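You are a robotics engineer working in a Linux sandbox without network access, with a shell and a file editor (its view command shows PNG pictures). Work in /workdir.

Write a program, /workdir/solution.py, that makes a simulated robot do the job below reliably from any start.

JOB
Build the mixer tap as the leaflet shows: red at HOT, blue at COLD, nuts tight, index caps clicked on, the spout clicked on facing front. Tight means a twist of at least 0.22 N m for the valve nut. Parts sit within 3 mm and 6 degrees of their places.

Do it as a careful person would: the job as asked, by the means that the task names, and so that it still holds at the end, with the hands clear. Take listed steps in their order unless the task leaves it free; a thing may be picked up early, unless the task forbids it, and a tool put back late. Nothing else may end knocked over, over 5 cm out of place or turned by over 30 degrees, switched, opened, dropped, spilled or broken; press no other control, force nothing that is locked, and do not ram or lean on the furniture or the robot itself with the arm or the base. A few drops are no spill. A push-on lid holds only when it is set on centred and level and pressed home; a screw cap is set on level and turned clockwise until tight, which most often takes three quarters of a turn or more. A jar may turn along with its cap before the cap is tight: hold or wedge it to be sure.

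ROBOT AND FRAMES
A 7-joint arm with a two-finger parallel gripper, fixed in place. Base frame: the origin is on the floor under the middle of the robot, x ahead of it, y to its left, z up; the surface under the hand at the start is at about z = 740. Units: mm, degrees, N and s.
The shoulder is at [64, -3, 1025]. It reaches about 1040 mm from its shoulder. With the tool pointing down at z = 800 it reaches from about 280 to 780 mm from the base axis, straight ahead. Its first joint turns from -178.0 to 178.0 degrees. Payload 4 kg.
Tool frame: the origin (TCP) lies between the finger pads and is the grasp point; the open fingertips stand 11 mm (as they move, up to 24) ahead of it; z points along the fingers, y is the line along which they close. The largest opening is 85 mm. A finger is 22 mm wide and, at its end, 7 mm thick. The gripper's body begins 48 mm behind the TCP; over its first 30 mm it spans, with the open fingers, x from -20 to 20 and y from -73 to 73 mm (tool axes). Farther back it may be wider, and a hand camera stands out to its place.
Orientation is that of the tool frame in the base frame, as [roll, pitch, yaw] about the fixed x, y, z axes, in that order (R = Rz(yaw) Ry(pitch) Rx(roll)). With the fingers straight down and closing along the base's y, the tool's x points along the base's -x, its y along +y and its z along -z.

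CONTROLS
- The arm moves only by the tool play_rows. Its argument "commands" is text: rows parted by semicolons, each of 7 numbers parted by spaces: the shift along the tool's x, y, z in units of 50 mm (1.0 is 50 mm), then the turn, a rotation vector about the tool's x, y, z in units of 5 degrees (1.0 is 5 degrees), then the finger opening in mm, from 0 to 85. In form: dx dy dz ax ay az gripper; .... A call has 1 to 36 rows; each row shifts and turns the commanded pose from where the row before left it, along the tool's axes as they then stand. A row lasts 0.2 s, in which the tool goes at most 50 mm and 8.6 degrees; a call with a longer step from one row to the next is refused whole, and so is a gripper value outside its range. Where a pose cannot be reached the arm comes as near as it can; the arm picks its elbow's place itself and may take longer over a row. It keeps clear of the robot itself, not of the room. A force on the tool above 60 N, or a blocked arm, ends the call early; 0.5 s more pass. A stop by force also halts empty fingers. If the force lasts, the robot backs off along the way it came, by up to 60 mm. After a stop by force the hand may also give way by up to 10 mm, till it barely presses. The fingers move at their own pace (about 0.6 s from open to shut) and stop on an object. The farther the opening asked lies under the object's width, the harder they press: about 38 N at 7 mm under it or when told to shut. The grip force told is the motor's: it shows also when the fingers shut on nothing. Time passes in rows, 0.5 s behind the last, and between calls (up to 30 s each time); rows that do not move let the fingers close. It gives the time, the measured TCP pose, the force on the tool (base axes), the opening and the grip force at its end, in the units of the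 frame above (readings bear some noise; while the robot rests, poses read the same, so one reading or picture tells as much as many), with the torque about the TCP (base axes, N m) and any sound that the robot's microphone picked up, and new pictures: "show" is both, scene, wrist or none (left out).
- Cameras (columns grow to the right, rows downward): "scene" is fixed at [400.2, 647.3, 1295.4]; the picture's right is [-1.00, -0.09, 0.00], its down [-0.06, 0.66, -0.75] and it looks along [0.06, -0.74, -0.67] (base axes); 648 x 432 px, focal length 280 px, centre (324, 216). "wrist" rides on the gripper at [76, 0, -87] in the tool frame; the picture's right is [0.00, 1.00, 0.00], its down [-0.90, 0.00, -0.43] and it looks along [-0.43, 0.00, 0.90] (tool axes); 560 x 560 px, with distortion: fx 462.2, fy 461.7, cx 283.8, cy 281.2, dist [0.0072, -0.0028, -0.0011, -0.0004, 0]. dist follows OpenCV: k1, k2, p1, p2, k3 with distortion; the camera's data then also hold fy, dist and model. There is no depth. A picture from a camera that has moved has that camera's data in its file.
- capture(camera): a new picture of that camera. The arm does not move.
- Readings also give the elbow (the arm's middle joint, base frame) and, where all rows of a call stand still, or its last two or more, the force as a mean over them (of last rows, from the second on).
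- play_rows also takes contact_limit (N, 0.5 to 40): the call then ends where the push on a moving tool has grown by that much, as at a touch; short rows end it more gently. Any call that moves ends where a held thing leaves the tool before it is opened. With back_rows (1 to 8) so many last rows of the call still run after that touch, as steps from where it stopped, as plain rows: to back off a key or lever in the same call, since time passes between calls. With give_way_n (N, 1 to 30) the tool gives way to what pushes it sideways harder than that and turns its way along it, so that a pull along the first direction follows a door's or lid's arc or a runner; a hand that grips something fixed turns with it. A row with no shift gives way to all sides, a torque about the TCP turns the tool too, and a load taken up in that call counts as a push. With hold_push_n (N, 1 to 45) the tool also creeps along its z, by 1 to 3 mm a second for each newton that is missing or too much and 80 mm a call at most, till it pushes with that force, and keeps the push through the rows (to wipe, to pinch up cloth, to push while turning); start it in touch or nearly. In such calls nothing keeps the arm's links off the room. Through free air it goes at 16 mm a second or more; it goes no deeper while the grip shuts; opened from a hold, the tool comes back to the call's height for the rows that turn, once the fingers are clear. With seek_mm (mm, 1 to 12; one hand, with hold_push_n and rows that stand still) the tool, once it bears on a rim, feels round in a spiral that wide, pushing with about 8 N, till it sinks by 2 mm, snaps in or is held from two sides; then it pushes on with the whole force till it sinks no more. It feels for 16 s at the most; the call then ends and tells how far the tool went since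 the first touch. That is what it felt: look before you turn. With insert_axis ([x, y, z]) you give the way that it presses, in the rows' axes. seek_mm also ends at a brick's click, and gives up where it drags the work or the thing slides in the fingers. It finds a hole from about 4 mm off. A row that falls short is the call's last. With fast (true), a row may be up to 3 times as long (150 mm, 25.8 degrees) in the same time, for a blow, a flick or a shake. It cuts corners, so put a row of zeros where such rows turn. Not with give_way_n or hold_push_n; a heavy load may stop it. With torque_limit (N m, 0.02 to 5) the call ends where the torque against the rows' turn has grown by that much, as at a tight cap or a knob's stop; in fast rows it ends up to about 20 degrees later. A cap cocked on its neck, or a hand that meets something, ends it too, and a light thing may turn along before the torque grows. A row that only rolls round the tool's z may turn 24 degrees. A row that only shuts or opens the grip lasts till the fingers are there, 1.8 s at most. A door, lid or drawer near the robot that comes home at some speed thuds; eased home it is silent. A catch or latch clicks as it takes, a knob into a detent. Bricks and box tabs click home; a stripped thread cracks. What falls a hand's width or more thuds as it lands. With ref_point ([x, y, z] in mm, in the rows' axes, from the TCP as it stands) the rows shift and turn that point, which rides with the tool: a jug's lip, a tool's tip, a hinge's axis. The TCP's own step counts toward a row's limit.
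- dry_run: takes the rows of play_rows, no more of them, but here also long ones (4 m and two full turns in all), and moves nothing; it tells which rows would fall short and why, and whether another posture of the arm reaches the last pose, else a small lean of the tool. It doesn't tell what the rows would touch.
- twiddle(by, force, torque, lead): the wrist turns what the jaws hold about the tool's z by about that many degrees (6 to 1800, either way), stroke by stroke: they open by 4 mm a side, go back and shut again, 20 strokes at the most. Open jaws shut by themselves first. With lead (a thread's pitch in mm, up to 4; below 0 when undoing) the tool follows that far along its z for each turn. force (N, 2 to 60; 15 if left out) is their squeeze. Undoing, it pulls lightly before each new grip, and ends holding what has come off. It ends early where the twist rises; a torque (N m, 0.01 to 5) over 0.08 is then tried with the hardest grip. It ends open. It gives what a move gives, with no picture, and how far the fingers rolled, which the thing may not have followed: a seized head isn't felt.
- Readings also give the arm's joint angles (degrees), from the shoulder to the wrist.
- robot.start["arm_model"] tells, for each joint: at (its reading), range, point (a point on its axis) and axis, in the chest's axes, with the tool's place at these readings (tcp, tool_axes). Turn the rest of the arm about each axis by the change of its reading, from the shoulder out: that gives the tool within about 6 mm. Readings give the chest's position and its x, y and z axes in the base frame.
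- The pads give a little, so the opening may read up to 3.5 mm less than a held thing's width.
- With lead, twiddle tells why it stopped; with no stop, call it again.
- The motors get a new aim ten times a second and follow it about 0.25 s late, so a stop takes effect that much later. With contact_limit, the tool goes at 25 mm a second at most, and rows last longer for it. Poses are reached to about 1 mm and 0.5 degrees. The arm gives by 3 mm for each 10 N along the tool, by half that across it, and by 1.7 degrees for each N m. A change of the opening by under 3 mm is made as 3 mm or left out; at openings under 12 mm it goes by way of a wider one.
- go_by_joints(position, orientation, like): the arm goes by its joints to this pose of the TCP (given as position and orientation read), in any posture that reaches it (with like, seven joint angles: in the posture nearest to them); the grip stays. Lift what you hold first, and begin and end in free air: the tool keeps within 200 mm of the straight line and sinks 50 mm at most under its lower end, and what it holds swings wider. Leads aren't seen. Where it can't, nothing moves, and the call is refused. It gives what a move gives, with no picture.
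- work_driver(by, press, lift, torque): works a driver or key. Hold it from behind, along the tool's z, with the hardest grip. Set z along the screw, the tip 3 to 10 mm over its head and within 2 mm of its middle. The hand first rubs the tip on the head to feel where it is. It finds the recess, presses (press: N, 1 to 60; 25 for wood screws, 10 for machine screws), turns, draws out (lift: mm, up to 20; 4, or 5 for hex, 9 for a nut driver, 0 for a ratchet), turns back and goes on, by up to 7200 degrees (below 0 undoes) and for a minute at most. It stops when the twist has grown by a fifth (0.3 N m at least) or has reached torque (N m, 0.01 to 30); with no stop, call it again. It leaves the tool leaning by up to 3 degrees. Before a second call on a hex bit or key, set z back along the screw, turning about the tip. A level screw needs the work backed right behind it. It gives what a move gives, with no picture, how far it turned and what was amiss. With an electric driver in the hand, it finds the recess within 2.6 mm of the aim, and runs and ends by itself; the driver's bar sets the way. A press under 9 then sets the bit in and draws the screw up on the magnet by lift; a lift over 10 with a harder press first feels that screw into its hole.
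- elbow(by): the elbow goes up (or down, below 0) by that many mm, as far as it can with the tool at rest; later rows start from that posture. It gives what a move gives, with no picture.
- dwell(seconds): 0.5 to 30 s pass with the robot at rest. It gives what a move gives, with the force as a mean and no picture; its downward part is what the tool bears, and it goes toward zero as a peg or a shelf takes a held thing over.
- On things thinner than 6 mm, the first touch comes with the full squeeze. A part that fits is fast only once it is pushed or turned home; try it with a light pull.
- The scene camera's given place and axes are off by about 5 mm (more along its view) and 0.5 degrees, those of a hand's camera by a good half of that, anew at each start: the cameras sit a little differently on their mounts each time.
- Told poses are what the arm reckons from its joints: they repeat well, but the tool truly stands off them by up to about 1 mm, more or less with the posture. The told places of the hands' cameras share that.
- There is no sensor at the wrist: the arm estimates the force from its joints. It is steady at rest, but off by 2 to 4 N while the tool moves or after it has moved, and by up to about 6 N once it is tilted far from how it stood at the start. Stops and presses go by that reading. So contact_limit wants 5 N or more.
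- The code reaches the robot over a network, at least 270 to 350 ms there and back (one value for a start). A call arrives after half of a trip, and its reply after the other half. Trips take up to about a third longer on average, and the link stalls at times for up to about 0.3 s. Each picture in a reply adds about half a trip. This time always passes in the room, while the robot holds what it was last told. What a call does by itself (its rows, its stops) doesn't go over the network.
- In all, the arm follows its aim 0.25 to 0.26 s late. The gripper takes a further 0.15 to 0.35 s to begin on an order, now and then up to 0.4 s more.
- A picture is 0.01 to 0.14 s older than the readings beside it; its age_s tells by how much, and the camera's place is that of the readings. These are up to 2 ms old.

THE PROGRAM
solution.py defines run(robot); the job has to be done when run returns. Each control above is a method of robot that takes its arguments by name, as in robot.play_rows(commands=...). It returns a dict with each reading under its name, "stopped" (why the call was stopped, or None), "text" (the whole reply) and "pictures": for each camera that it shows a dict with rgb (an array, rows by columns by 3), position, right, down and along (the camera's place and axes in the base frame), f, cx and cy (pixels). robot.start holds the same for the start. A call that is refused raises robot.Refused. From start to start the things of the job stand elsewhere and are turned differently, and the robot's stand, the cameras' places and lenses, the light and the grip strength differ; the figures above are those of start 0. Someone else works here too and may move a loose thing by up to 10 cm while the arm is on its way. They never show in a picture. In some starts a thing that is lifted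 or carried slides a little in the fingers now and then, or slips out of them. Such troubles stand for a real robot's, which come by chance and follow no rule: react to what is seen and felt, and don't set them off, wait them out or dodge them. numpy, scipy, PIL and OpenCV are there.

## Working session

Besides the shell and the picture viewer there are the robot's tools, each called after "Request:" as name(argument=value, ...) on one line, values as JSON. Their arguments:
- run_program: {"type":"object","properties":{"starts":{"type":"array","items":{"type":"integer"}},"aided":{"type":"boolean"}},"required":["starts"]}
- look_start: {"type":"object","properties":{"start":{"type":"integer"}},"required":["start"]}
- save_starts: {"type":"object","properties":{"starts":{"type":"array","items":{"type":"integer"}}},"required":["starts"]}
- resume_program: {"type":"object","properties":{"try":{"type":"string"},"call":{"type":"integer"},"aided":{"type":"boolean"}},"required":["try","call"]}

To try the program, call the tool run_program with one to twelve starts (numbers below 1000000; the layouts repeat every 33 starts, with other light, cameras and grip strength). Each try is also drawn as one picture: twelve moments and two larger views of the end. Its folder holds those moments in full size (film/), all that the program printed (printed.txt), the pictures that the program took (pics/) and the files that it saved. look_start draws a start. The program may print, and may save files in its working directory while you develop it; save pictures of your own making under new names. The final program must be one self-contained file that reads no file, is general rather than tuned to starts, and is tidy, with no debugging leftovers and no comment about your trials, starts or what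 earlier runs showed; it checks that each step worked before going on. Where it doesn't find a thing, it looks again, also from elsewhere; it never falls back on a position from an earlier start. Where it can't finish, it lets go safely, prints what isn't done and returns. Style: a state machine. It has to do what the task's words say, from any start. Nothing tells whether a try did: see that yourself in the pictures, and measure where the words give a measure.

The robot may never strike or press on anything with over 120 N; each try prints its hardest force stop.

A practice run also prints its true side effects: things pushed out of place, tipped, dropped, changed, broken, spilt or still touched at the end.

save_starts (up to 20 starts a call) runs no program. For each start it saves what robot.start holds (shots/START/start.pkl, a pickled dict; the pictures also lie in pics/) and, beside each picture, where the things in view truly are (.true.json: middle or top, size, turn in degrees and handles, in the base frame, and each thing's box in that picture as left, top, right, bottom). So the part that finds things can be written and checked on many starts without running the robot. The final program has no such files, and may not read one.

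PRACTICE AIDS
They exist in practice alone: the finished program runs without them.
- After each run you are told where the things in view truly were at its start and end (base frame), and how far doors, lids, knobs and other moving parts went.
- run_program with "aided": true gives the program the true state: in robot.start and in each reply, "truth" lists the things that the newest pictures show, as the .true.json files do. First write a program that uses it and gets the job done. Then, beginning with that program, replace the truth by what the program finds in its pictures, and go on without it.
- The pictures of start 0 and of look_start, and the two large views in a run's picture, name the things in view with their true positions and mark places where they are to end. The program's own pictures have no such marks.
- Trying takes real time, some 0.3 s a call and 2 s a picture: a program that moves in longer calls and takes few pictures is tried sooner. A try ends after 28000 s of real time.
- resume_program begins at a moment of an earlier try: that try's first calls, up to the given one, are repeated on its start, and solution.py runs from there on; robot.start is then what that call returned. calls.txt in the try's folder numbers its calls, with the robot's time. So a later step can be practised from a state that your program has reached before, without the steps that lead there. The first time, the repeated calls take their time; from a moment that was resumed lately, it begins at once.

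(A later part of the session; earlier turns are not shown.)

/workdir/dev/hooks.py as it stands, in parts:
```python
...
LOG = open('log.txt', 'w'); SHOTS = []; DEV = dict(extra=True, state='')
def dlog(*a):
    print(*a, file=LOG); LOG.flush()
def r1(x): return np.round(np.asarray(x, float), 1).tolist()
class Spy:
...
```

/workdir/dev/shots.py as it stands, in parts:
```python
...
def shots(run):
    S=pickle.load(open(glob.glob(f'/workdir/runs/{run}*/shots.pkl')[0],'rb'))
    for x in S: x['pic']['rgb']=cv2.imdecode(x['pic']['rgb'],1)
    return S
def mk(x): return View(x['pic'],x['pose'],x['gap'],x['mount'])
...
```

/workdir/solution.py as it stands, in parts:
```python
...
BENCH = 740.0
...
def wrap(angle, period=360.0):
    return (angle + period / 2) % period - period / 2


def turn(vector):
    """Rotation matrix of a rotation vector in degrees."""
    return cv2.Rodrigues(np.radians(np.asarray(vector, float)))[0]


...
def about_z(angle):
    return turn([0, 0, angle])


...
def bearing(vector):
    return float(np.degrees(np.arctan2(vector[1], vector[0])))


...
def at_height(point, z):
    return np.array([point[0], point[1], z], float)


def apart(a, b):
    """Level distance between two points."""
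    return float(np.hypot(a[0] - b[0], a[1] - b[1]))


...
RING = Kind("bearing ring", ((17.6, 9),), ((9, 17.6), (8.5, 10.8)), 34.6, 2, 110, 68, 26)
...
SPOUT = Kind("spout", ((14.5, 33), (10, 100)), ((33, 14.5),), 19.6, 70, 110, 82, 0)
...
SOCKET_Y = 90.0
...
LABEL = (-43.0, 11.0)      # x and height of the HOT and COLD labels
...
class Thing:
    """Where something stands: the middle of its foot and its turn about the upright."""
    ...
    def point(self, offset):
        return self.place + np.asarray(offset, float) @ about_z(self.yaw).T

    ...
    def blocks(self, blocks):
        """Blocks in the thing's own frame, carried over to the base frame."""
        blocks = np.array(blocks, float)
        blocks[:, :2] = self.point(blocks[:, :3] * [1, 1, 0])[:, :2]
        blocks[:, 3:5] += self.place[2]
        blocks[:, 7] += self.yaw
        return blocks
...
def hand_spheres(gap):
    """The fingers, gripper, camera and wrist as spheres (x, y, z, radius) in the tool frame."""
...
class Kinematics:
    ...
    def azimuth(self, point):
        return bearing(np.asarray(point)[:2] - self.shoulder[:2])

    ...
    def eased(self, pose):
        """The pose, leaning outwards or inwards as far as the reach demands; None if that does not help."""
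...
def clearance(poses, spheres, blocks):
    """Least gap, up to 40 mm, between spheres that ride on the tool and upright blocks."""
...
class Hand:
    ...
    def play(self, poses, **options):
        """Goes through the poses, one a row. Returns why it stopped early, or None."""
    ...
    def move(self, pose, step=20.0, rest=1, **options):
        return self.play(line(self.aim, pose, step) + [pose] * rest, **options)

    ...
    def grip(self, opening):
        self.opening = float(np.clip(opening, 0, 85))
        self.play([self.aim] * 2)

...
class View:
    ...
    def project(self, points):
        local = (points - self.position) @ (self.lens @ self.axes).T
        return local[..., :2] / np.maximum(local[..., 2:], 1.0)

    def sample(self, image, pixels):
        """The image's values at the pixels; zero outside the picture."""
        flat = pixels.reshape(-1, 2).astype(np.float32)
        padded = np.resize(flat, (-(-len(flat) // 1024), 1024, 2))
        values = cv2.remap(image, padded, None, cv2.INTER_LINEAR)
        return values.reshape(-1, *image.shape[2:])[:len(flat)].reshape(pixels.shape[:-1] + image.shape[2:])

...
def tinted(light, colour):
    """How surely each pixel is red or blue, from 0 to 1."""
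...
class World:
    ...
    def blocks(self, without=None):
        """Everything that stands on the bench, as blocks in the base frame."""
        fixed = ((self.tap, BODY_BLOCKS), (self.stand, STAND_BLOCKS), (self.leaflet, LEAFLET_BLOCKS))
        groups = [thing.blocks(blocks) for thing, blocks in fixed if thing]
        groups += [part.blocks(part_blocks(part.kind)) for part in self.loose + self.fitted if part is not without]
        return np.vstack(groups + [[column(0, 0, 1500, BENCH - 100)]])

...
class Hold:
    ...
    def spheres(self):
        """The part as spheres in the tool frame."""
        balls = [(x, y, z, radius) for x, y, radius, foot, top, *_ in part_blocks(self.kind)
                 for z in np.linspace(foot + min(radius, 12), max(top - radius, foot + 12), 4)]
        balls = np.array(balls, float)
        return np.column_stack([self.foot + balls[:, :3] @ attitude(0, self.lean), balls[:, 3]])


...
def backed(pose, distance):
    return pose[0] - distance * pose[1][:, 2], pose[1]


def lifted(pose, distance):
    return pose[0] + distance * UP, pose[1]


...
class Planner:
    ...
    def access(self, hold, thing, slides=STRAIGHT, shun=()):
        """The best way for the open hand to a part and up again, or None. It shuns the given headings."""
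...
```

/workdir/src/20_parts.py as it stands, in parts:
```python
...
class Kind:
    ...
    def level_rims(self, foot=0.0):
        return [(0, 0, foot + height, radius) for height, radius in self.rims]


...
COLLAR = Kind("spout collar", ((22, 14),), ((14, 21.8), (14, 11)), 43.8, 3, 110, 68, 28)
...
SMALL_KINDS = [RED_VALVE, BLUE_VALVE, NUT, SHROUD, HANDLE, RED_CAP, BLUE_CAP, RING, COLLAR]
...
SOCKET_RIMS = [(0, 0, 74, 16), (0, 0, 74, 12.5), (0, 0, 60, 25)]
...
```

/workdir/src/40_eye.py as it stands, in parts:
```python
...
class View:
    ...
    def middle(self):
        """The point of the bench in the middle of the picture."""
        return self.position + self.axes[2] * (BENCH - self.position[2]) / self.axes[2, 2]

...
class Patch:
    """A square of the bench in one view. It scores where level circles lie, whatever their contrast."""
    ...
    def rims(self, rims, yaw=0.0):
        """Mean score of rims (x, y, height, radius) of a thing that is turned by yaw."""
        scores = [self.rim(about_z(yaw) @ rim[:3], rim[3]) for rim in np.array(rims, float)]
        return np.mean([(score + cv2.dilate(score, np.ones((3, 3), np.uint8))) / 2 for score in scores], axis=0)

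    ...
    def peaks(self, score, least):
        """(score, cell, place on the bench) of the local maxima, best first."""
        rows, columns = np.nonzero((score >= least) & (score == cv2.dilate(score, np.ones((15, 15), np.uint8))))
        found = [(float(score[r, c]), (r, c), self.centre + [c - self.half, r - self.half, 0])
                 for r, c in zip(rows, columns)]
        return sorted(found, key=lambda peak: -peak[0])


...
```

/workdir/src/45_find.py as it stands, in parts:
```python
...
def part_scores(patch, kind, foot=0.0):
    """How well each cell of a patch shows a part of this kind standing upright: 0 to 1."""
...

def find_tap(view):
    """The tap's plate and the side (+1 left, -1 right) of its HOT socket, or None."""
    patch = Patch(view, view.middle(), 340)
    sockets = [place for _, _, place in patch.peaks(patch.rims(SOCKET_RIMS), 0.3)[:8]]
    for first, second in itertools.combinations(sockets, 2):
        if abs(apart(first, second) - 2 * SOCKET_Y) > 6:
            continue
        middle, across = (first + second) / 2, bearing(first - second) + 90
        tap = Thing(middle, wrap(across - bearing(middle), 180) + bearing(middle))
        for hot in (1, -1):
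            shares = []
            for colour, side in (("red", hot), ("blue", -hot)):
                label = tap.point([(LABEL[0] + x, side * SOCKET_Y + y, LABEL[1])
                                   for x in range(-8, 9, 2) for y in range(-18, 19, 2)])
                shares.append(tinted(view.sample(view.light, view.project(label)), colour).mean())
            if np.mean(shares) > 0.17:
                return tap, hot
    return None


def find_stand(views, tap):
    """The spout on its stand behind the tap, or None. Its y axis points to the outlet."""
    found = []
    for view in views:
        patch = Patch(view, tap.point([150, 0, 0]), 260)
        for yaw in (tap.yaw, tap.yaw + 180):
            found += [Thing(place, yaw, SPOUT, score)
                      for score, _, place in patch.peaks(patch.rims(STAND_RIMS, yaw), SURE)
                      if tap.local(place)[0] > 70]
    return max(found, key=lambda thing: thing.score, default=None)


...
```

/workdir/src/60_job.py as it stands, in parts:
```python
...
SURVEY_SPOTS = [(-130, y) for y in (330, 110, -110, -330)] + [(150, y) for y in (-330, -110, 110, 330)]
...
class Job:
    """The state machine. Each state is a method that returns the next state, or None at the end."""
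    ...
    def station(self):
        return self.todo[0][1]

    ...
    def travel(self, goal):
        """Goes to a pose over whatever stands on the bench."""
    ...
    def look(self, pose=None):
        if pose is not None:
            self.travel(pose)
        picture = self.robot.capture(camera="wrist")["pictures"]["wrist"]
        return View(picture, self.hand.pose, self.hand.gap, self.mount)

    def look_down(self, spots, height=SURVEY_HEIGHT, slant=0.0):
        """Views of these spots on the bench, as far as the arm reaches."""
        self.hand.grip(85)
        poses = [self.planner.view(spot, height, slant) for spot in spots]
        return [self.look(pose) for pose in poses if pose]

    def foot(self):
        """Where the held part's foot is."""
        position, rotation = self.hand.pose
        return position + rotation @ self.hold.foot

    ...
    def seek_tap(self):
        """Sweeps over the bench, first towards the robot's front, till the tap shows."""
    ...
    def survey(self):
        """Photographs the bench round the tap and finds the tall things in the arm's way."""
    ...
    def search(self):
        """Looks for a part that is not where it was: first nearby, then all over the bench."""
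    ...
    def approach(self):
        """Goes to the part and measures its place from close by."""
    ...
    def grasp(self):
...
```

```bash
cd /workdir && cat src/60_job.py dev/hooks.py dev/shots.py dev/sum.sh dev/build.sh
```

```text
# ---------------------------------------------------------------- the job

TOUCH = 10.0            # N at which a part that is being fitted has met something
BUMP = 14.0             # N at which the moving hand has met something
MOST_PUSH = 32.0        # N on a part that has to click
MOST_SETBACKS = 8       # in one step
SURVEY_HEIGHT = 450.0
SURVEY_SPOTS = [(-130, y) for y in (330, 110, -110, -330)] + [(150, y) for y in (-330, -110, 110, 330)]
# Poses from which the camera is calibrated on the tap: x, y, height, heading and lean in the plate's frame.
CALIBRATION_POSES = [(-60, 0, 190, 0, 40), (0, 0, 210, 0, 0), (0, 0, 210, 95, 0), (0, 90, 160, 90, 0),
                     (0, 0, 210, -95, 0), (0, -90, 160, -90, 0)]


class Job:
    """The state machine. Each state is a method that returns the next state, or None at the end."""

    def __init__(self, robot):
        self.robot = robot
        self.hand, self.arm, self.world = Hand(robot), Kinematics(robot.start), World()
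        self.planner = Planner(self.arm, self.world)
        self.mount = np.zeros(6)
        self.views = []
        self.todo = list(STEPS)
        self.setbacks = 0
        self.part = None        # the part of the present step, where it last stood
        self.access = None      # the hand's way to it
        self.hold = None        # how it sits in the hand, while it does

    @property
    def kind(self):
        return self.todo[0][0]

    @property
    def station(self):
        return self.todo[0][1]

    def run(self):
        state = self.seek_tap
        while state:
            try:
                state = state()
            except (Dropped, Trouble, self.robot.Refused) as problem:
                state = self.setback(problem)
        for kind, station in self.todo:
            print(f"Not done: {kind.name} ({station})")

    def count_setback(self, problem):
        print(f"{self.kind.name} ({self.station}): {problem}" if self.todo else problem)
        self.setbacks += 1

    def setback(self, problem):
        """Chooses the state in which to go on after something went wrong."""
        self.count_setback(problem)
        if self.setbacks > MOST_SETBACKS + 3:
            return None
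        if isinstance(problem, Dropped):
            self.part.place, self.hold = at_height(self.hand.pose[0], BENCH), None
        return self.put_back if self.hold else self.withdraw

    # ------------------------------------------------------------ moving and looking

    def guarded(self, pose, step=10.0, rest=1):
        if self.hand.move(pose, step, rest, contact_limit=BUMP):
            raise Trouble("the hand met something")

    def travel(self, goal):
        """Goes to a pose over whatever stands on the bench."""
        hand, upright = self.hand, bool(self.hold) and self.hold.kind is SPOUT
        if goal is None:
            raise Trouble("the place is out of reach")
        if apart3(hand.aim, goal) < 3 and np.linalg.norm(turn_vector(hand.aim[1].T @ goal[1])) < 2:
            return
        spheres = np.vstack([hand_spheres(hand.gap)] + ([self.hold.spheres()] if self.hold else []))
        across = self.planner.route(hand.aim, hand.joints, goal, spheres, upright)
        if apart3(across[0], hand.aim) > 1:
            hand.move(across[0], 12)
        if hand.play(across[1:]) if upright else hand.swing(across, self.arm.joints(across[-1])):
            raise Trouble("the arm was stopped on its way")
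        if apart3(hand.aim, goal) > 1:
            self.guarded(goal, rest=2)

    def look(self, pose=None):
        if pose is not None:
            self.travel(pose)
        picture = self.robot.capture(camera="wrist")["pictures"]["wrist"]
        return View(picture, self.hand.pose, self.hand.gap, self.mount)

    def look_down(self, spots, height=SURVEY_HEIGHT, slant=0.0):
        """Views of these spots on the bench, as far as the arm reaches."""
        self.hand.grip(85)
        poses = [self.planner.view(spot, height, slant) for spot in spots]
        return [self.look(pose) for pose in poses if pose]

    def foot(self):
        """Where the held part's foot is."""
        position, rotation = self.hand.pose
        return position + rotation @ self.hold.foot

    # ------------------------------------------------------------ states: getting to know the bench

    def seek_tap(self):
        """Sweeps over the bench, first towards the robot's front, till the tap shows."""
        start = self.arm.azimuth(self.robot.start["position"])
        for radius, swing in itertools.product((560, 700), (0, -22, -44, -66, 22, 44, -88, 66, -110, 88)):
            spot = self.arm.shoulder + about_z(start + swing * np.copysign(1, start)) @ [radius, 0, 0]
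            found = [find_tap(view) for view in self.look_down([at_height(spot, BENCH)], 480, 18)]
            if any(found):
                self.world.tap, self.world.hot_side = found[0]
                return self.survey
        print("The tap was not found.")
        return None

    def survey(self):
        """Photographs the bench round the tap and finds the tall things in the arm's way."""
        world = self.world
        self.views = self.look_down(world.tap.point([(x, y, 0) for x, y in SURVEY_SPOTS]))
        world.leaflet = find_leaflet(self.views, world.tap)
        for spot in ((125, -60, 0), (125, 60, 0), (125, -180, 0), (125, 180, 0)):
            world.stand = world.stand or find_stand(self.look_down([world.tap.point(spot)], 420, 20), world.tap)
        if not world.stand:
            raise Trouble("the spout's stand was not found")
        world.loose = [Thing(world.stand.point([0, 0, STAND_HEIGHT]), world.stand.yaw, SPOUT, 1.0)]
        return self.calibrate

    def calibrate(self):
        """Measures the tap and the camera's mount from all round, then lists the loose parts."""
        world = self.world
        poses = [(world.tap.point(pose[:3]), attitude(world.tap.yaw + pose[3], pose[4])) for pose in CALIBRATION_POSES]
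        views = [self.look(pose) for pose in poses if self.planner.reaches(pose)]
        mount, tap, share = calibrate(views + self.views[1:3], world.tap)
        if share < 0.5:
            raise Trouble("the tap does not match its pictures")
        self.mount, world.tap = mount, tap
        for view in self.views:
            view.remount(mount)
        world.take_stock(self.views)
        self.views = []
        return self.choose

    # ------------------------------------------------------------ states: one part

    def choose(self):
        """Chooses the part for the present step, and how to grip it."""
        ways = [(self.planner.grasp(part, self.station), part) for part in self.world.loose if part.kind is self.kind]
        ways = [(access, part) for access, part in ways if access]
        if not ways:
            return self.search
        self.access, self.part = min(ways, key=lambda way: way[0].cost - 30 * min(way[1].score, SURE))
        return self.approach

    def search(self):
        """Looks for a part that is not where it was: first nearby, then all over the bench."""
        world = self.world
        if self.part:
            for slant in (10, 25):
                for view in self.look_down([at_height(self.part.place, BENCH)], 380, slant):
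                    if any(part.kind is self.kind for part in world.update(view, 260)):
                        self.part = None
                        return self.choose
        shift = about_z(100 * self.setbacks) @ [35, 0, 0]
        world.take_stock(self.look_down(world.tap.point([(x, y, 0) for x, y in SURVEY_SPOTS]) + shift))
        if not any(self.planner.grasp(part, self.station) for part in world.loose if part.kind is self.kind):
            raise Trouble("it is nowhere in reach")
        return self.choose

    def approach(self):
        """Goes to the part and measures its place from close by."""
        self.hand.grip(open_for(self.kind))
        view = self.look(self.planner.ends(self.access, self.part.place)[0])
        if self.kind is SPOUT:
            stand, share = locate(view, self.world.stand, STAND_RIMS)
            self.part.place = stand + STAND_HEIGHT * UP
            return self.grasp
        seen = [part for part in self.world.update(view, 150)
                if part.kind is self.kind and apart(part.place, self.part.place) < 8]
        if not seen:
            raise Trouble("it is not where it was seen")
        self.part = seen[0]
        self.part.place = locate(view, self.part, self.kind.level_rims())[0]
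        if self.kind is HANDLE:
            self.access.heading += wrap(self.part.yaw + 45 - self.access.heading, 90)
        return self.grasp

    def grasp(self):
        hand, planned = self.hand, self.access.hold
        _, gate, pose = self.planner.ends(self.access, self.part.place)
        self.guarded(backed(gate, 0.6 * LOOK_BACK))
        self.guarded(gate)
        if self.access.slide.any():
            self.guarded(pose)
        hand.grip(0)
        if abs(hand.gap - self.kind.width) > 2.5:
            raise Trouble(f"the fingers closed to {hand.gap:.0f} mm, not on it")
        position, rotation = hand.pose
        foot = planned.foot if self.kind is HANDLE else rotation.T @ (self.part.place - position) * [1, 0, 1]
        self.hold = Hold(self.kind, planned.lean, foot)
        self.world.loose = [part for part in self.world.loose if part is not self.part]
        hand.move(gate, 6, 0)
        hand.move(self.arm.eased(lifted(gate, 45)), 8)
        return self.carry

    def carry(self):
        """Brings the part over its place on the tap."""
        self.access = self.planner.placing(self.hold, self.station)
        if not self.access:
            raise Trouble("its place is out of reach")
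        above = self.world.station(self.station, self.world.top(self.station) + 16)
        self.travel(self.hold.pose(above, self.access.heading))
        return self.fit

    def fit(self):
        """Lowers the part till it rests; where it sticks at the rim, the hand feels for the way in."""
        hand, kind = self.hand, self.kind
        hand.snapped = False
        bottom = self.hold.pose(self.world.station(self.station, kind.seat - 10), self.access.heading)
        for _ in range(3):
            hand.shift((bottom[0] - hand.aim[0]) * UP, 2, 0, contact_limit=TOUCH)
            if hand.snapped or self.foot()[2] - BENCH < kind.entry - 4:
                return self.press if kind is SPOUT else self.release
            hand.seek()
        raise Trouble("it does not go on")

    def press(self):
        """Pushes the spout down till it clicks."""
        if not self.push_home():
            raise Trouble("it does not click")
        return self.release

    def push_home(self):
        hand = self.hand
        for _ in range(9):
            if hand.snapped or hand.force[2] > MOST_PUSH:
                break
            hand.shift(-3 * UP, 1.5)
        return hand.snapped

    def release(self):
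        hand = self.hand
        hand.unload()
        hand.grip(open_for(self.kind))
        self.hold, self.part = None, self.world.seated(self.kind, self.station)
        self.world.fitted.append(self.part)
        hand.move(self.arm.eased(backed(hand.aim, LOOK_BACK)), 10, 2)
        return self.secure()

    def secure(self):
        """The state that follows once the part is on the tap."""
        return {NUT: self.tighten, SPOUT: self.check_spout}.get(self.kind, self.check)

    def check(self):
        """Feels with the fingertips how high the part sits. A cap that has not clicked is pressed home."""
        hand, kind, part = self.hand, self.kind, self.part
        self.access = self.planner.access(Hold.planned(kind, 0), part)
        if not self.access:
            raise Trouble("there is no room to feel it")
        above, _, (_, rotation) = self.planner.ends(self.access, part.place)
        self.travel(above)
        hand.grip(kind.straddle)
        seated = part.point([0, 0, kind.height + fingertip(kind.straddle) - NUT_TRAVEL * (kind is NUT)])
        if not hand.move((seated + 12 * UP, rotation), 10, 0, contact_limit=TOUCH):
            hand.move((seated - 14 * UP, rotation), 2, 0, contact_limit=TOUCH)
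        clicked = not kind.clicks or hand.pose[0][2] > seated[2] - 2.5 and self.push_home()
        excess = hand.pose[0][2] - seated[2]
        hand.move(above, 10)
        if abs(excess) < 2.5 and clicked:
            return self.advance
        self.count_setback(f"its top is felt {excess:+.0f} mm off its place" if clicked else "it does not click")
        if kind is NUT and 0 < excess < NUT_TRAVEL + 2:
            return self.tighten
        self.world.fitted.remove(part)
        if excess < -2.5:
            return self.search
        part.place[2] += excess
        hand.grip(open_for(kind))
        return self.grasp

    def check_spout(self):
        self.look()
        return self.advance

    def tighten(self):
        """Turns the nut down stroke by stroke, till two strokes in a row end at the tight twist."""
        hand, hold = self.hand, Hold.planned(NUT, 0)
        first, length = self.planner.nut_stroke(self.part.place)

        def pose(turned, heading):
            return hold.pose(self.part.place - min(NUT_PITCH * turned / 360, NUT_TRAVEL) * UP, heading)

        hand.grip(open_for(NUT))
        self.travel(lifted(pose(0, first), 60))
        self.guarded(pose(0, first))
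        turned, stops = 0.0, 0
        while stops < 2:
            hand.grip(0)
            if abs(hand.gap - NUT.width) > 2.5 or turned > 2500:
                raise Trouble("it does not screw down")
            stopped = hand.play([pose(turned + angle, first - angle) for angle in range(15, length + 1, 15)],
                                torque_limit=NUT_TORQUE)
            stroke = wrap(first - length / 2 - bearing(hand.aim[1][:, 0])) + length / 2
            turned += stroke
            stops = 0 if not stopped else stops + 1 if stroke < 45 else 1
            hand.grip(open_for(NUT))
            hand.move(pose(turned, first - stroke), 6, 0)
            if stops < 2:
                hand.play([pose(turned, first - angle) for angle in np.linspace(stroke, 0, int(stroke / 20) + 2)[1:]])
                hand.trim()
        hand.move(lifted(hand.aim, LOOK_BACK), 10)
        return self.check

    def advance(self):
        self.todo.pop(0)
        self.setbacks, self.part = 0, None
        return self.choose if self.todo else self.finish

    # ------------------------------------------------------------ states: setbacks and the end

    def put_back(self):
        """Sets the held part down where it came from."""
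        hand, hold = self.hand, self.hold
        hand.move(self.arm.eased(lifted(hand.pose, max(BENCH + 132 - self.foot()[2], 0))), 8)
        access = self.planner.access(hold, self.part, STRAIGHT + SIDEWAYS)
        if access:
            _, gate, pose = self.planner.ends(access, self.part.place)
            self.travel(self.arm.eased(lifted(gate, 45)))
            hand.play(line(hand.aim, gate, 2) + line(gate, lifted(pose, -8), 2), contact_limit=TOUCH)
            hand.unload()
        self.hold = None
        self.world.loose.append(self.part)
        return self.withdraw

    def withdraw(self):
        """Opens the hand and backs it off, to try the step anew or to give up."""
        hand = self.hand
        hand.grip(max(hand.gap, open_for(self.kind)) if self.todo else hand.gap)
        if hand.pose[0][2] < BENCH + 200:
            hand.move(self.arm.eased(backed(hand.aim, 50)) or backed(hand.aim, 50), 10)
        if self.setbacks > MOST_SETBACKS or not self.todo:
            return self.finish
        if not self.world.tap:
            return self.seek_tap
        if self.part in self.world.fitted:
            return self.secure()
        return self.survey if self.views else self.search if self.part else self.choose

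    def finish(self):
        """Leaves the hand well clear of the tap."""
        if self.world.tap:
            self.travel(self.planner.view(self.world.tap.place, SURVEY_HEIGHT, 15))
        return None


def run(robot):
    Job(robot).run()


# ---- development only: logging
import pickle, sys, time, traceback
LOG = open('log.txt', 'w'); SHOTS = []; DEV = dict(extra=True, state='')
def dlog(*a):
    print(*a, file=LOG); LOG.flush()
def r1(x): return np.round(np.asarray(x, float), 1).tolist()
class Spy:
    def __init__(s, robot):
        s.r = robot; s.start = robot.start; s.Refused = robot.Refused; s.n = 0; s.job = None; s.T = {}
    def __getattr__(s, name):
        def call(**k):
            try: r = getattr(s.r, name)(**k)
            except s.r.Refused as e:
                dlog('REFUSED', name, e); raise
            s.n += 1
            if name == 'capture':
                j = s.job; pic = r['pictures'][k['camera']]
                SHOTS.append(dict(n=s.n, state=DEV['state'], step=13 - len(j.todo), pic={a: (cv2.imencode('.jpg', b, [1, 98])[1] if a == 'rgb' else b) for a, b in pic.items()}, cam=k['camera'], pose=j.hand.pose, gap=j.hand.gap, mount=j.mount, tap=j.world.tap and (j.world.tap.place, j.world.tap.yaw), truth=r.get('truth'), hold=j.hold and (j.hold.lean, j.hold.foot)))
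                s.truth = r.get('truth') or []
                for t in s.truth:
                    old = s.T.setdefault(t['name'], [])
                    if not any(np.linalg.norm(np.subtract(o['centre'], t['centre'])) < 1.5 and abs(o['tilt'] - t['tilt']) < 3 for o in old):
                        if len(j.todo) < 13 or DEV['state'] not in ('seek_tap', 'survey', 'calibrate'): dlog('      TRUE', t['name'], t['centre'], 'yaw', t['yaw'], 'tilt', t['tilt'], t['foot_top_z'])
                        old.append(t)
                dlog('   #%d capture %d' % (s.n, len(SHOTS) - 1))
            else:
                extra = [l for l in r['text'].split('\n') if not l.startswith(('time', 'position', 'orientation', 'ft_force', 'wrist_torque', 'finger_gap', 'grasp_force', 'joint', 'elbow', 'chest', 'mean force'))]
                dlog('   #%d %s t%.0f' % (s.n, name[:4], r['time']), {a: b for a, b in k.items() if a not in ('commands', 'like', 'position', 'orientation')} or '', 'aim', r1(s.job.hand.aim[0]) if name == 'play_rows' else r1(k.get('position', 0)), 'at', r['position'], r['orientation'], 'F', r['ft_force'], 'T', r['wrist_torque'], 'g', r['finger_gap'], 'q3 %.0f' % r['joint angles'][2], ' | '.join(extra)[:300].replace("the force on the tool changed by as much as was asked; the commanded pose now lies on the row's line, as far along as the tool got", 'TOUCH'))
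            return r
        return call
def spy_state(name):
    f = getattr(Job, name)
    def g(self, *a):
        DEV['state'] = name
        dlog(name.upper(), self.todo[0][0].name + ' ' + self.todo[0][1] if self.todo else '', *a, *(['part', r1(self.part.place), 'yaw %.0f' % self.part.yaw, 'lean', self.access.hold.lean, 'head %.0f' % self.access.heading] if name in ('approach', 'grasp') else []))
        if DEV['extra'] and name in ('carry', 'fit'):
            self.hand.play([self.hand.aim] * 1); self.robot.capture(camera='wrist')
            t = min([t for t in self.robot.truth if t['name'].endswith(self.kind.name)], key=lambda t: apart(t['centre'], self.foot()), default=None)
            if t and self.kind is not SPOUT:
                R = about_z(bearing(self.hand.pose[1][:, 0]))
                dlog('   INHAND', name, self.kind.name, r1((np.array(t['centre']) - self.foot() - UP * t['size'][2] / 2) @ R), 'tilt', t['tilt'], 'gap', self.hand.gap)
        if name == 'calibrate' or name == 'choose' and len(self.todo) == 13: dlog('   tap', r1(self.world.tap.place), round(self.world.tap.yaw, 2), r1(self.mount), [(p.kind.name, r1(p.place[:2]), round(p.score, 2)) for p in self.world.loose])
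        if DEV['extra'] and name in ('setback',) and isinstance(a[0], Dropped):
            self.robot.capture(camera='wrist'); self.robot.capture(camera='scene')
        return f(self, *a)
    setattr(Job, name, g)
for _n in [n for n, f in list(vars(Job).items()) if callable(f) and n not in ('__init__', 'run', 'guarded', 'travel', 'look', 'look_down', 'foot', 'secure', 'push_home')]: spy_state(_n)
def run(robot):
    spy = Spy(robot); job = spy.job = Job(spy); DEV['extra'] = 'truth' in robot.start; t0 = time.time()
    try: job.run()
    except Exception: traceback.print_exc(file=LOG); print('CRASH', traceback.format_exc()[-300:])
    finally:
        LOG.flush(); pickle.dump(SHOTS, open('shots.pkl', 'wb')); print('calls', spy.n, 'sim', job.hand.reading['time'], 'real', round(time.time() - t0))
import sys,glob,pickle,time
exec(''.join(open(f).read() for f in sorted(glob.glob('/workdir/src/[1-5]*.py'))))
def shots(run):
    S=pickle.load(open(glob.glob(f'/workdir/runs/{run}*/shots.pkl')[0],'rb'))
    for x in S: x['pic']['rgb']=cv2.imdecode(x['pic']['rgb'],1)
    return S
def mk(x): return View(x['pic'],x['pose'],x['gap'],x['mount'])
def sheet(ims,name,cols=4,size=None):
    ims=[cv2.resize(i,(size,size),interpolation=cv2.INTER_AREA) if size else i for i in ims]
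    while len(ims)%cols: ims.append(ims[0]*0)
    cv2.imwrite(f'/workdir/view/{name}.png',np.vstack([np.hstack(ims[k:k+cols]) for k in range(0,len(ims),cols)])[...,::-1])
if __name__=='__main__':
    S=shots(sys.argv[1]); sheet([S[int(i)]['pic']['rgb'] for i in sys.argv[2:]],'s',min(4,len(sys.argv)-2),420 if len(sys.argv)>5 else None)
#!/bin/bash
# summary of a run's logs
for d in /workdir/runs/$1*; do echo "== $(basename $d)"; grep -hE "^(COUNT_SETBACK|REFUSED|Traceback)|seek_mm" $d/log.txt | cut -c1-${2:-200} | uniq -c | head -12; done
#!/bin/bash
cd /workdir
if [ "$1" = final ]; then cat src/[1-6]*.py > solution.py; else cat src/[1-6]*.py dev/hooks.py > solution.py; fi
python -m py_compile solution.py && python -m pyflakes solution.py 2>/dev/null; wc -l solution.py
```

```bash
cd /workdir && d=$(ls -d runs/022_start81*) && grep -nE "^[A-Z]|TRUE" $d/log.txt | cut -c1-170 | sed -n 1,70p; echo; grep -h "INHAND" runs/022*/log.txt | awk '{print}' | python -c "
import sys,re
for l in sys.stdin:
    m=re.search(r'\[(.*?)\] tilt (\S+)',l); v=eval('['+m.group(1)+']')
    if max(abs(x) for x in v)>1.8 or float(m.group(2))>2.5: print(l.strip())
"
```

```text
1:SEEK_TAP red valve hot
3:REFUSED go_by_joints it found no way there; nothing moved
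10:SURVEY red valve hot
31:CALIBRATE red valve hot
45:CHOOSE red valve hot
47:APPROACH red valve hot part [678.0, 307.8, 740.0] yaw 0 lean 0 head 26
51:GRASP red valve hot part [678.4, 309.0, 740.0] yaw 0 lean 0 head 26
57:CARRY red valve hot
59:      TRUE red valve [678.0, 309.0, 816.0] yaw -96.0 tilt 0 [785.0, 847.0]
64:FIT red valve hot
66:      TRUE red valve [650.0, 59.0, 860.0] yaw -117.0 tilt 0 [829.0, 891.0]
70:RELEASE red valve hot
74:CHECK red valve hot
79:ADVANCE red valve hot
80:CHOOSE blue valve cold
81:APPROACH blue valve cold part [505.9, -46.1, 740.0] yaw 0 lean 0 head -6
84:      TRUE red valve [650.0, 60.0, 825.0] yaw -117.0 tilt 0 [794.0, 856.0]
86:GRASP blue valve cold part [507.2, -46.5, 740.0] yaw 0 lean 0 head -6
92:CARRY blue valve cold
94:      TRUE blue valve [505.0, -46.0, 816.0] yaw -42.0 tilt 1 [785.0, 847.0]
99:FIT blue valve cold
101:      TRUE blue valve [648.0, -120.0, 860.0] yaw -47.0 tilt 0 [829.0, 891.0]
105:RELEASE blue valve cold
109:CHECK blue valve cold
114:ADVANCE blue valve cold
115:CHOOSE valve nut hot
116:APPROACH valve nut hot part [689.3, -257.5, 740.0] yaw 0 lean 0 head 4
119:      TRUE blue valve [649.0, -120.0, 825.0] yaw -48.0 tilt 0 [794.0, 856.0]
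121:GRASP valve nut hot part [689.9, -257.0, 740.0] yaw 0 lean 0 head 4
127:SETBACK valve nut hot it slipped out of the fingers
128:      TRUE valve nut [689.0, -262.0, 748.0] yaw -152.0 tilt 0 [740.0, 756.0]
131:COUNT_SETBACK valve nut hot it slipped out of the fingers
132:WITHDRAW valve nut hot
135:SEARCH valve nut hot
139:CHOOSE valve nut hot
140:APPROACH valve nut hot part [689.1, -261.9, 740.0] yaw 0 lean 0 head 16
144:GRASP valve nut hot part [690.4, -262.6, 740.0] yaw 0 lean 0 head 16
150:CARRY valve nut hot
152:      TRUE valve nut [689.0, -263.0, 793.0] yaw -151.0 tilt 0 [785.0, 801.0]
158:FIT valve nut hot
160:      TRUE valve nut [650.0, 59.0, 879.0] yaw -162.0 tilt 0 [871.0, 887.0]
164:RELEASE valve nut hot
168:TIGHTEN valve nut hot
214:CHECK valve nut hot
220:ADVANCE valve nut hot
221:CHOOSE valve nut cold
222:APPROACH valve nut cold part [651.5, 165.6, 740.0] yaw 0 lean 0 head 113
225:      TRUE valve nut [650.0, 60.0, 811.0] yaw 174.0 tilt 0 [803.0, 819.0]
227:GRASP valve nut cold part [649.7, 166.3, 740.0] yaw 0 lean 0 head 113
233:CARRY valve nut cold
235:      TRUE valve nut [649.0, 167.0, 793.0] yaw -77.0 tilt 0 [785.0, 801.0]
239:SETBACK valve nut cold it slipped out of the fingers
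240:      TRUE valve nut [726.0, 195.0, 748.0] yaw -58.0 tilt 180 [740.0, 756.0]
243:COUNT_SETBACK valve nut cold it slipped out of the fingers
244:WITHDRAW valve nut cold
247:SEARCH valve nut cold
251:CHOOSE valve nut cold
252:APPROACH valve nut cold part [722.4, 193.5, 740.0] yaw 0 lean 0 head 10
256:SETBACK valve nut cold it is not where it was seen
257:COUNT_SETBACK valve nut cold it is not where it was seen
258:WITHDRAW valve nut cold
261:SEARCH valve nut cold
265:CHOOSE valve nut cold
266:APPROACH valve nut cold part [724.0, 194.8, 740.0] yaw 0 lean 0 head 3
270:SETBACK valve nut cold it is not where it was seen
271:COUNT_SETBACK valve nut cold it is not where it was seen
272:WITHDRAW valve nut cold
275:SEARCH valve nut cold
282:CHOOSE valve nut cold
283:APPROACH valve nut cold part [720.5, 192.5, 740.0] yaw 0 lean 0 head 10

INHAND fit blue valve [-1.0, 0.3, -1.9] tilt 0 gap 10.1
INHAND carry blue valve [-2.0, 0.1, 0.5] tilt 0 gap 10.1
INHAND fit blue valve [-1.9, 0.1, 0.2] tilt 0 gap 10.1
INHAND carry valve shroud [-2.0, 1.0, -0.2] tilt 8 gap 49.7
INHAND fit cross handle [-0.4, -0.1, -0.8] tilt 5 gap 32.8
INHAND carry cross handle [-1.8, -1.2, -2.2] tilt 0 gap 32.4
INHAND fit cross handle [-2.1, -0.3, -1.9] tilt 0 gap 32.4
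INHAND carry blue valve [-1.9, 0.3, -0.1] tilt 1 gap 9.9
INHAND fit blue valve [-2.6, 0.2, 0.4] tilt 0 gap 9.9
```

```bash
cd /workdir && grep -B7 -A6 "^SETBACK.*slipped" runs/02[0-2]*/log.txt | grep -E "SETBACK|TRUE|left the|CARRY|GRASP" | sed 's/runs\///; s/log.txt//' | cut -c1-260 | head -70
```

```text
021_start67/-CARRY valve shroud cold
021_start67/-      TRUE valve shroud [590.0, 397.0, 798.0] yaw 133.0 tilt 0 [785.0, 811.0]
021_start67/-   #258 play t550  aim [590.3, 396.9, 814.0] at [590.9, 397.1, 872.6] [-179.9, -0.1, 36.7] F [0.4, -1.6, -0.3] T [0.25, -0.1, 0.04] g 16.1 q3 -1 stopped in row 6: the held thing left the tool; the commanded pose is now the measured one
021_start67/:SETBACK valve shroud cold it slipped out of the fingers
021_start67/-      TRUE valve shroud [609.0, 377.0, 753.0] yaw 133.0 tilt 0 [740.0, 766.0]
021_start67/-COUNT_SETBACK valve shroud cold it slipped out of the fingers
021_start67/-GRASP cross handle cold part [792.9, -144.6, 740.0] yaw 17 lean 5 head 332
021_start67/-   #323 play t689  aim [791.1, -143.6, 769.1] at [791.2, -143.6, 814.3] [179.9, -4.8, -28.2] F [0.3, -0.7, -0.7] T [-0.05, -0.01, 0.29] g 0.0 q3 4 stopped in row 7: the held thing left the tool; the commanded pose is now the measured one
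021_start67/:SETBACK cross handle cold it slipped out of the fingers
021_start67/-      TRUE cross handle [806.0, -150.0, 750.0] yaw 170.0 tilt 0 [740.0, 761.0]
021_start67/-COUNT_SETBACK cross handle cold it slipped out of the fingers
021_start68/-GRASP valve nut cold part [651.8, -130.8, 740.0] yaw 0 lean 0 head -39
021_start68/-   #173 play t379  aim [651.8, -130.8, 765.3] at [652.0, -131.0, 795.4] [-179.9, -0.1, -38.4] F [-0.5, 0.5, 0.3] T [-0.09, -0.02, -0.29] g 0.0 q3 1 stopped in row 5: the held thing left the tool; the commanded pose is now the measured one
021_start68/:SETBACK valve nut cold it slipped out of the fingers
021_start68/-COUNT_SETBACK valve nut cold it slipped out of the fingers
021_start69/-GRASP valve nut hot part [556.0, -183.9, 740.0] yaw 0 lean 0 head -59
021_start69/-   #91 play t200  aim [556.0, -183.9, 765.3] at [556.5, -184.0, 811.0] [-179.9, 0.1, -59.5] F [-1.7, 0.1, -1.6] T [-0.02, -0.01, -0.03] g 30.1 q3 2 stopped in row 7: the held thing left the tool; the commanded pose is now the measured one
021_start69/:SETBACK valve nut hot it slipped out of the fingers
021_start69/-      TRUE valve nut [536.0, -203.0, 748.0] yaw -73.0 tilt 0 [740.0, 756.0]
021_start69/-COUNT_SETBACK valve nut hot it slipped out of the fingers
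022_start70/-CARRY blue valve cold
022_start70/-      TRUE blue valve [868.0, -264.0, 816.0] yaw 139.0 tilt 0 [785.0, 847.0]
022_start70/-   #80 go_b t171  aim [593.6, -20.2, 945.0] at [613.1, -27.9, 948.3] [179.8, -25.1, -2.8] F [0.0, 0.3, -1.9] T [-0.05, -0.15, -0.06] g 0.0 q3 -2 heard: thud | stopped: the held thing left the tool; the commanded pose is now the measured one
022_start70/:SETBACK blue valve cold it slipped out of the fingers
022_start70/-      TRUE blue valve [658.0, -51.0, 761.0] yaw -17.0 tilt 102 [743.0, 779.0]
022_start70/-      TRUE blue valve [662.0, -57.0, 757.0] yaw -51.0 tilt 116 [730.0, 785.0]
022_start70/-COUNT_SETBACK blue valve cold it slipped out of the fingers
022_start81/-GRASP valve nut hot part [689.9, -257.0, 740.0] yaw 0 lean 0 head 4
022_start81/-   #91 play t196  aim [689.9, -257.0, 765.3] at [690.6, -257.4, 809.9] [180.0, -0.1, 3.8] F [-0.2, -0.1, -0.9] T [0.05, 0.08, 0.02] g 30.4 q3 -0 stopped in row 7: the held thing left the tool; the commanded pose is now the measured one
022_start81/:SETBACK valve nut hot it slipped out of the fingers
022_start81/-      TRUE valve nut [689.0, -262.0, 748.0] yaw -152.0 tilt 0 [740.0, 756.0]
022_start81/-COUNT_SETBACK valve nut hot it slipped out of the fingers
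022_start81/-CARRY valve nut cold
022_start81/-      TRUE valve nut [649.0, 167.0, 793.0] yaw -77.0 tilt 0 [785.0, 801.0]
022_start81/-   #178 play t394  aim [649.7, 166.3, 810.3] at [649.8, 166.0, 900.5] [-179.8, 0.0, 113.3] F [0.1, 0.0, 0.5] T [0.04, -0.02, 0.02] g 0.0 q3 -1 stopped in row 8: the held thing left the tool; the commanded pose is now the measured one
022_start81/:SETBACK valve nut cold it slipped out of the fingers
022_start81/-      TRUE valve nut [726.0, 195.0, 748.0] yaw -58.0 tilt 180 [740.0, 756.0]
022_start81/-COUNT_SETBACK valve nut cold it slipped out of the fingers
```

```bash
cd /workdir && cat > dev/t1.py <<'E'
exec(open('/workdir/dev/shots.py').read().split("if __name__")[0])
for run in ('022_start76','022_start78','022_start73','022_start70'):
    S=shots(run)
    for i,x in enumerate(S[:6]):
        if x['state']!='seek_tap': break
        v=mk(x); patch = Patch(v, v.middle(), 340)
        print(run,i,np.round(v.middle()[:2]),[(round(s,2),np.round(p[:2]).tolist()) for s,_,p in patch.peaks(patch.rims(SOCKET_RIMS), 0.25)[:4]], find_tap(v) is not None)
    print([ (t['name'],t['centre']) for t in S[1]['truth'] if 'tap' in t['name'] or 'body' in t['name']])
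print(S[-1]['truth'][:3])
S=shots('022_start73')
for i,x in enumerate(S):
    if x['state']=='approach' and x['step']==11:
        v=mk(x); t=[t for t in x['truth'] if 'collar' in t['name']][0]
        p=Patch(v,np.array(t['centre'],float),30)
        print(i,t['centre'],[ (k.name[-6:],round(float(part_scores(p,k)[27:34,27:34].max()),2)) for k in SMALL_KINDS],[round(float(p.rims([r])[27:34,27:34].max()),2) for r in COLLAR.level_rims()])
E
python dev/t1.py
```

```text
022_start76 0 [529. 305.] [(0.43, [567.0, 326.0]), (0.31, [544.0, 237.0])] False
022_start76 1 [610. 108.] [(0.73, [544.0, 114.0]), (0.43, [577.0, 309.0]), (0.33, [548.0, 19.0]), (0.3, [812.0, 84.0])] False
022_start76 2 [ 610. -106.] [(0.73, [546.0, -66.0]), (0.31, [722.0, -313.0]), (0.29, [546.0, 116.0]), (0.27, [475.0, -165.0])] False
022_start76 3 [ 530. -303.] [(0.35, [418.0, -322.0]), (0.34, [410.0, -321.0]), (0.31, [720.0, -324.0]), (0.27, [462.0, -182.0])] False
022_start76 4 [378. 457.] [(0.43, [553.0, 341.0])] False
022_start76 5 [184. 545.] [] False
[]
022_start78 0 [517. 324.] [(0.34, [410.0, 102.0]), (0.31, [549.0, 111.0]), (0.29, [524.0, 228.0])] False
022_start78 1 [605. 129.] [(0.74, [548.0, 110.0]), (0.35, [423.0, 78.0]), (0.29, [533.0, 199.0]), (0.27, [553.0, 16.0])] False
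022_start78 2 [615. -84.] [(0.74, [548.0, -70.0]), (0.33, [423.0, 56.0]), (0.27, [548.0, 110.0]), (0.26, [553.0, 24.0])] False
022_start78 3 [ 544. -284.] [(0.3, [464.0, -307.0])] False
022_start78 4 [362. 472.] [] False
022_start78 5 [163. 551.] [] False
[]
022_start73 0 [607. 130.] [(0.62, [600.0, 61.0]), (0.27, [615.0, 157.0]), (0.27, [889.0, 47.0]), (0.25, [610.0, -39.0])] False
022_start73 1 [613. -85.] [(0.64, [600.0, 60.0]), (0.62, [600.0, -119.0]), (0.32, [721.0, -324.0]), (0.27, [616.0, 141.0])] True
[]
022_start70 0 [547. 275.] [(0.61, [597.0, 160.0]), (0.39, [756.0, 396.0]), (0.29, [699.0, 158.0]), (0.27, [581.0, 408.0])] False
022_start70 1 [612.  71.] [(0.66, [597.0, -20.0]), (0.62, [598.0, 159.0]), (0.27, [600.0, 248.0]), (0.26, [579.0, -137.0])] True
[]
[{'name': 'red valve', 'centre': [599.0, 160.0, 825.0], 'size': [22.0, 22.0, 62.0], 'yaw': -153.0, 'tilt': 0, 'foot_top_z': [794.0, 856.0]}, {'name': 'valve shroud', 'centre': [600.0, 427.0, 753.0], 'size': [50.0, 50.0, 26.0], 'yaw': -100.0, 'tilt': 0, 'foot_top_z': [740.0, 766.0]}, {'name': 'cross handle', 'centre': [731.0, 262.0, 750.0], 'size': [58.0, 58.0, 21.0], 'yaw': 169.0, 'tilt': 0, 'foot_top_z': [740.0, 761.0]}]
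59 [755.0, -359.0, 747.0] [(' valve', 0.0), (' valve', 0.0), ('ve nut', 0.17), ('shroud', 0.09), ('handle', 0.29), ('ex cap', 0.0), ('ex cap', 0.0), ('g ring', 0.07), ('collar', 0.31)] [0.39, 0.5]
61 [755.0, -359.0, 747.0] [(' valve', 0.0), (' valve', 0.0), ('ve nut', 0.19), ('shroud', 0.09), ('handle', 0.28), ('ex cap', 0.0), ('ex cap', 0.0), ('g ring', 0.05), ('collar', 0.29)] [0.37, 0.5]
63 [755.0, -359.0, 747.0] [(' valve', 0.0), (' valve', 0.0), ('ve nut', 0.19), ('shroud', 0.08), ('handle', 0.28), ('ex cap', 0.0), ('ex cap', 0.0), ('g ring', 0.06), ('collar', 0.31)] [0.4, 0.5]
65 [755.0, -359.0, 747.0] [(' valve', 0.0), (' valve', 0.0), ('ve nut', 0.16), ('shroud', 0.07), ('handle', 0.3), ('ex cap', 0.0), ('ex cap', 0.0), ('g ring', 0.08), ('collar', 0.3)] [0.38, 0.48]
67 [755.0, -359.0, 747.0] [(' valve', 0.0), (' valve', 0.0), ('ve nut', 0.17), ('shroud', 0.1), ('handle', 0.29), ('ex cap', 0.0), ('ex cap', 0.0), ('g ring', 0.06), ('collar', 0.28)] [0.37, 0.48]
69 [755.0, -359.0, 747.0] [(' valve', 0.0), (' valve', 0.0), ('ve nut', 0.16), ('shroud', 0.09), ('handle', 0.3), ('ex cap', 0.0), ('ex cap', 0.0), ('g ring', 0.07), ('collar', 0.31)] [0.39, 0.52]
71 [755.0, -359.0, 747.0] [(' valve', 0.0), (' valve', 0.0), ('ve nut', 0.16), ('shroud', 0.11), ('handle', 0.32), ('ex cap', 0.0), ('ex cap', 0.0), ('g ring', 0.07), ('collar', 0.32)] [0.41, 0.52]
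73 [755.0, -359.0, 747.0] [(' valve', 0.0), (' valve', 0.0), ('ve nut', 0.18), ('shroud', 0.09), ('handle', 0.31), ('ex cap', 0.0), ('ex cap', 0.0), ('g ring', 0.07), ('collar', 0.3)] [0.39, 0.48]
75 [755.0, -359.0, 747.0] [(' valve', 0.0), (' valve', 0.0), ('ve nut', 0.18), ('shroud', 0.07), ('handle', 0.31), ('ex cap', 0.0), ('ex cap', 0.0), ('g ring', 0.07), ('collar', 0.31)] [0.39, 0.5]
```

```bash
cd /workdir && python - <<'E'
import re
p='src/45_find.py'; s=open(p).read()
a=s.index('def find_tap(view):'); b=s.index('def find_stand(')
s=s[:a]+'''def find_sockets(view):
    patch = Patch(view, view.middle(), 340)
    return [place for _, _, place in patch.peaks(patch.rims(SOCKET_RIMS), 0.45)[:4]]


def plate_between(first, second):
    """The plate that two sockets would stand on, its front towards the robot."""
    middle, across = (first + second) / 2, bearing(first - second) + 90
    return Thing(middle, wrap(across - bearing(middle), 180) + bearing(middle))


def hot_side(view, tap):
    """The side of the red label (+1 left, -1 right), or None if the two labels do not show."""
    for hot in (1, -1):
        shares = []
        for colour, side in (("red", hot), ("blue", -hot)):
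            label = tap.point([(LABEL[0] + x, side * SOCKET_Y + y, LABEL[1])
                               for x in range(-8, 9, 2) for y in range(-18, 19, 2)])
            shares.append(tinted(view.sample(view.light, view.project(label)), colour).mean())
        if np.mean(shares) > 0.17:
            return hot
    return None


'''+s[b:]
open(p,'w').write(s)
p='src/60_job.py'; s=open(p).read()
a=s.index('    def seek_tap(self):'); b=s.index('    def survey(self):')
s=s[:a]+'''    def seek_tap(self):
        """Sweeps over the bench, first towards the robot's front, till two sockets show the tap's labels."""
        start, sockets = self.arm.azimuth(self.robot.start["position"]), []
        for radius, swing in itertools.product((560, 700, 630), (0, -20, -40, -60, -80, -100, 20, 40, 60, 80)):
            spot = self.arm.shoulder + about_z(start + swing * np.copysign(1, start)) @ [radius, 0, 0]
            for view in self.look_down([at_height(spot, BENCH)], 480, 18):
                for socket in find_sockets(view):
                    for tap in [plate_between(socket, other) for other in sockets
                                if abs(apart(socket, other) - 2 * SOCKET_Y) < 8]:
                        for side in [hot_side(closer, tap) for closer in self.look_down([tap.place], 480, 18)]:
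                            if side:
                                self.world.tap, self.world.hot_side = tap, side
                                return self.survey
                    sockets.append(socket)
        print("The tap was not found.")
        return None

'''+s[b:]
open(p,'w').write(s)
E
cat > dev/exp_drop.py <<'E'

# ---- experiment: drop parts and photograph them
def run(robot):
    spy = Spy(robot); job = spy.job = Job(spy); DEV['extra'] = False
    rng = np.random.default_rng(int(abs(robot.start['position'][0] * 1000 + robot.start['pictures']['wrist']['f'] * 1e4)))
    hand, world = job.hand, job.world
    def truth(): return [t for t in spy.truth]
    try:
        state = job.seek_tap
        while state != job.choose: state = state()
        spots = world.tap.point([(x, y, 0) for x, y in SURVEY_SPOTS])
        parts = [p for p in world.loose if p.kind is not SPOUT]
        order = rng.permutation(len(parts)); parts = [parts[i] for i in order] + [p for p in world.loose if p.kind is SPOUT]
        for group in (parts[:4], parts[4:8], parts[8:12], parts[12:]):
            drops = []
            for part in group:
                try:
                    part = min([p for p in world.loose if p.kind is part.kind], key=lambda p: apart(p.place, part.place))
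                    job.todo = [(part.kind, 'middle' if part.kind in (RING, COLLAR, SPOUT) else 'hot')]
                    job.part = part; job.access = job.planner.grasp(part, job.station)
                    job.approach(); job.grasp()
                    t = rng.uniform(0.0, 0.85); goal = (1 - t) * part.place + t * world.station(job.station)
                    goal[2] = BENCH + rng.uniform(70, 140) + 40 * (t > 0.6)
                    pose = job.hold.pose(goal, job.access.heading)
                    pose = job.arm.eased((pose[0], turn([*rng.normal(0, 22 if part.kind is not SPOUT else 3, 2), 0]) @ pose[1])) or job.arm.eased(pose)
                    job.travel(lifted(pose, 0) if clearance([pose], np.vstack([hand_spheres(40), job.hold.spheres()]), world.blocks()) > 15 else job.arm.eased(lifted(pose, 60)))
                    drops.append((part.kind, job.foot()))
                    job.hold = None
                    hand.grip(85); hand.play([hand.aim] * 8)
                    dlog('DROP', part.kind.name, r1(drops[-1][1]))
                except (Dropped, Trouble, spy.Refused, AttributeError, ValueError, TypeError) as e:
                    dlog('PROBLEM', repr(e)); job.hold = None; hand.grip(85); hand.move(backed(hand.aim, 60)); drops.append((part.kind, hand.pose[0]))
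            DEV['state'] = 'resurvey'; seen = {}
            for spot in spots:
                for v in job.look_down([spot]):
                    for t in spy.truth: seen[(t['name'], round(t['centre'][0] / 8), round(t['centre'][1] / 8))] = t
            for kind, at in drops:
                ts = [t for t in seen.values() if t['name'].endswith(kind.name)]
                if not ts: dlog('LOST', kind.name); continue
                t = min(ts, key=lambda t: apart(t['centre'], at)); c = np.array(t['centre'], float)
                dlog('LIES', kind.name, t, 'off', round(apart(c, at)), 'from', round(at[2] - BENCH))
                if t['tilt'] < 3 and rng.random() < 0.6: continue
                DEV['state'] = ('close', kind.name, t)
                c = at_height(c + rng.normal(0, 3, 3), BENCH + 10); az = job.arm.azimuth(c)
                for heading, slant in ((az, 25), (az + 75, 15), (az - 75, 15), (az, -8)):
                    pose = job.planner.view(c, 400 if kind is SPOUT else 260, slant, heading)
                    if pose and clearance([pose], hand_spheres(85), world.blocks()) > 15:
                        try: job.look(pose)
                        except Trouble as e: dlog('PROBLEM', e)
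    except Exception: traceback.print_exc(file=LOG); print('CRASH', traceback.format_exc()[-300:])
    finally:
        LOG.flush(); pickle.dump(SHOTS, open('shots.pkl', 'wb')); print('calls', spy.n)
E
cat src/[1-6]*.py dev/hooks.py dev/exp_drop.py > solution.py; python -m pyflakes solution.py
```

```text
python3.13: No module named pyflakes
```

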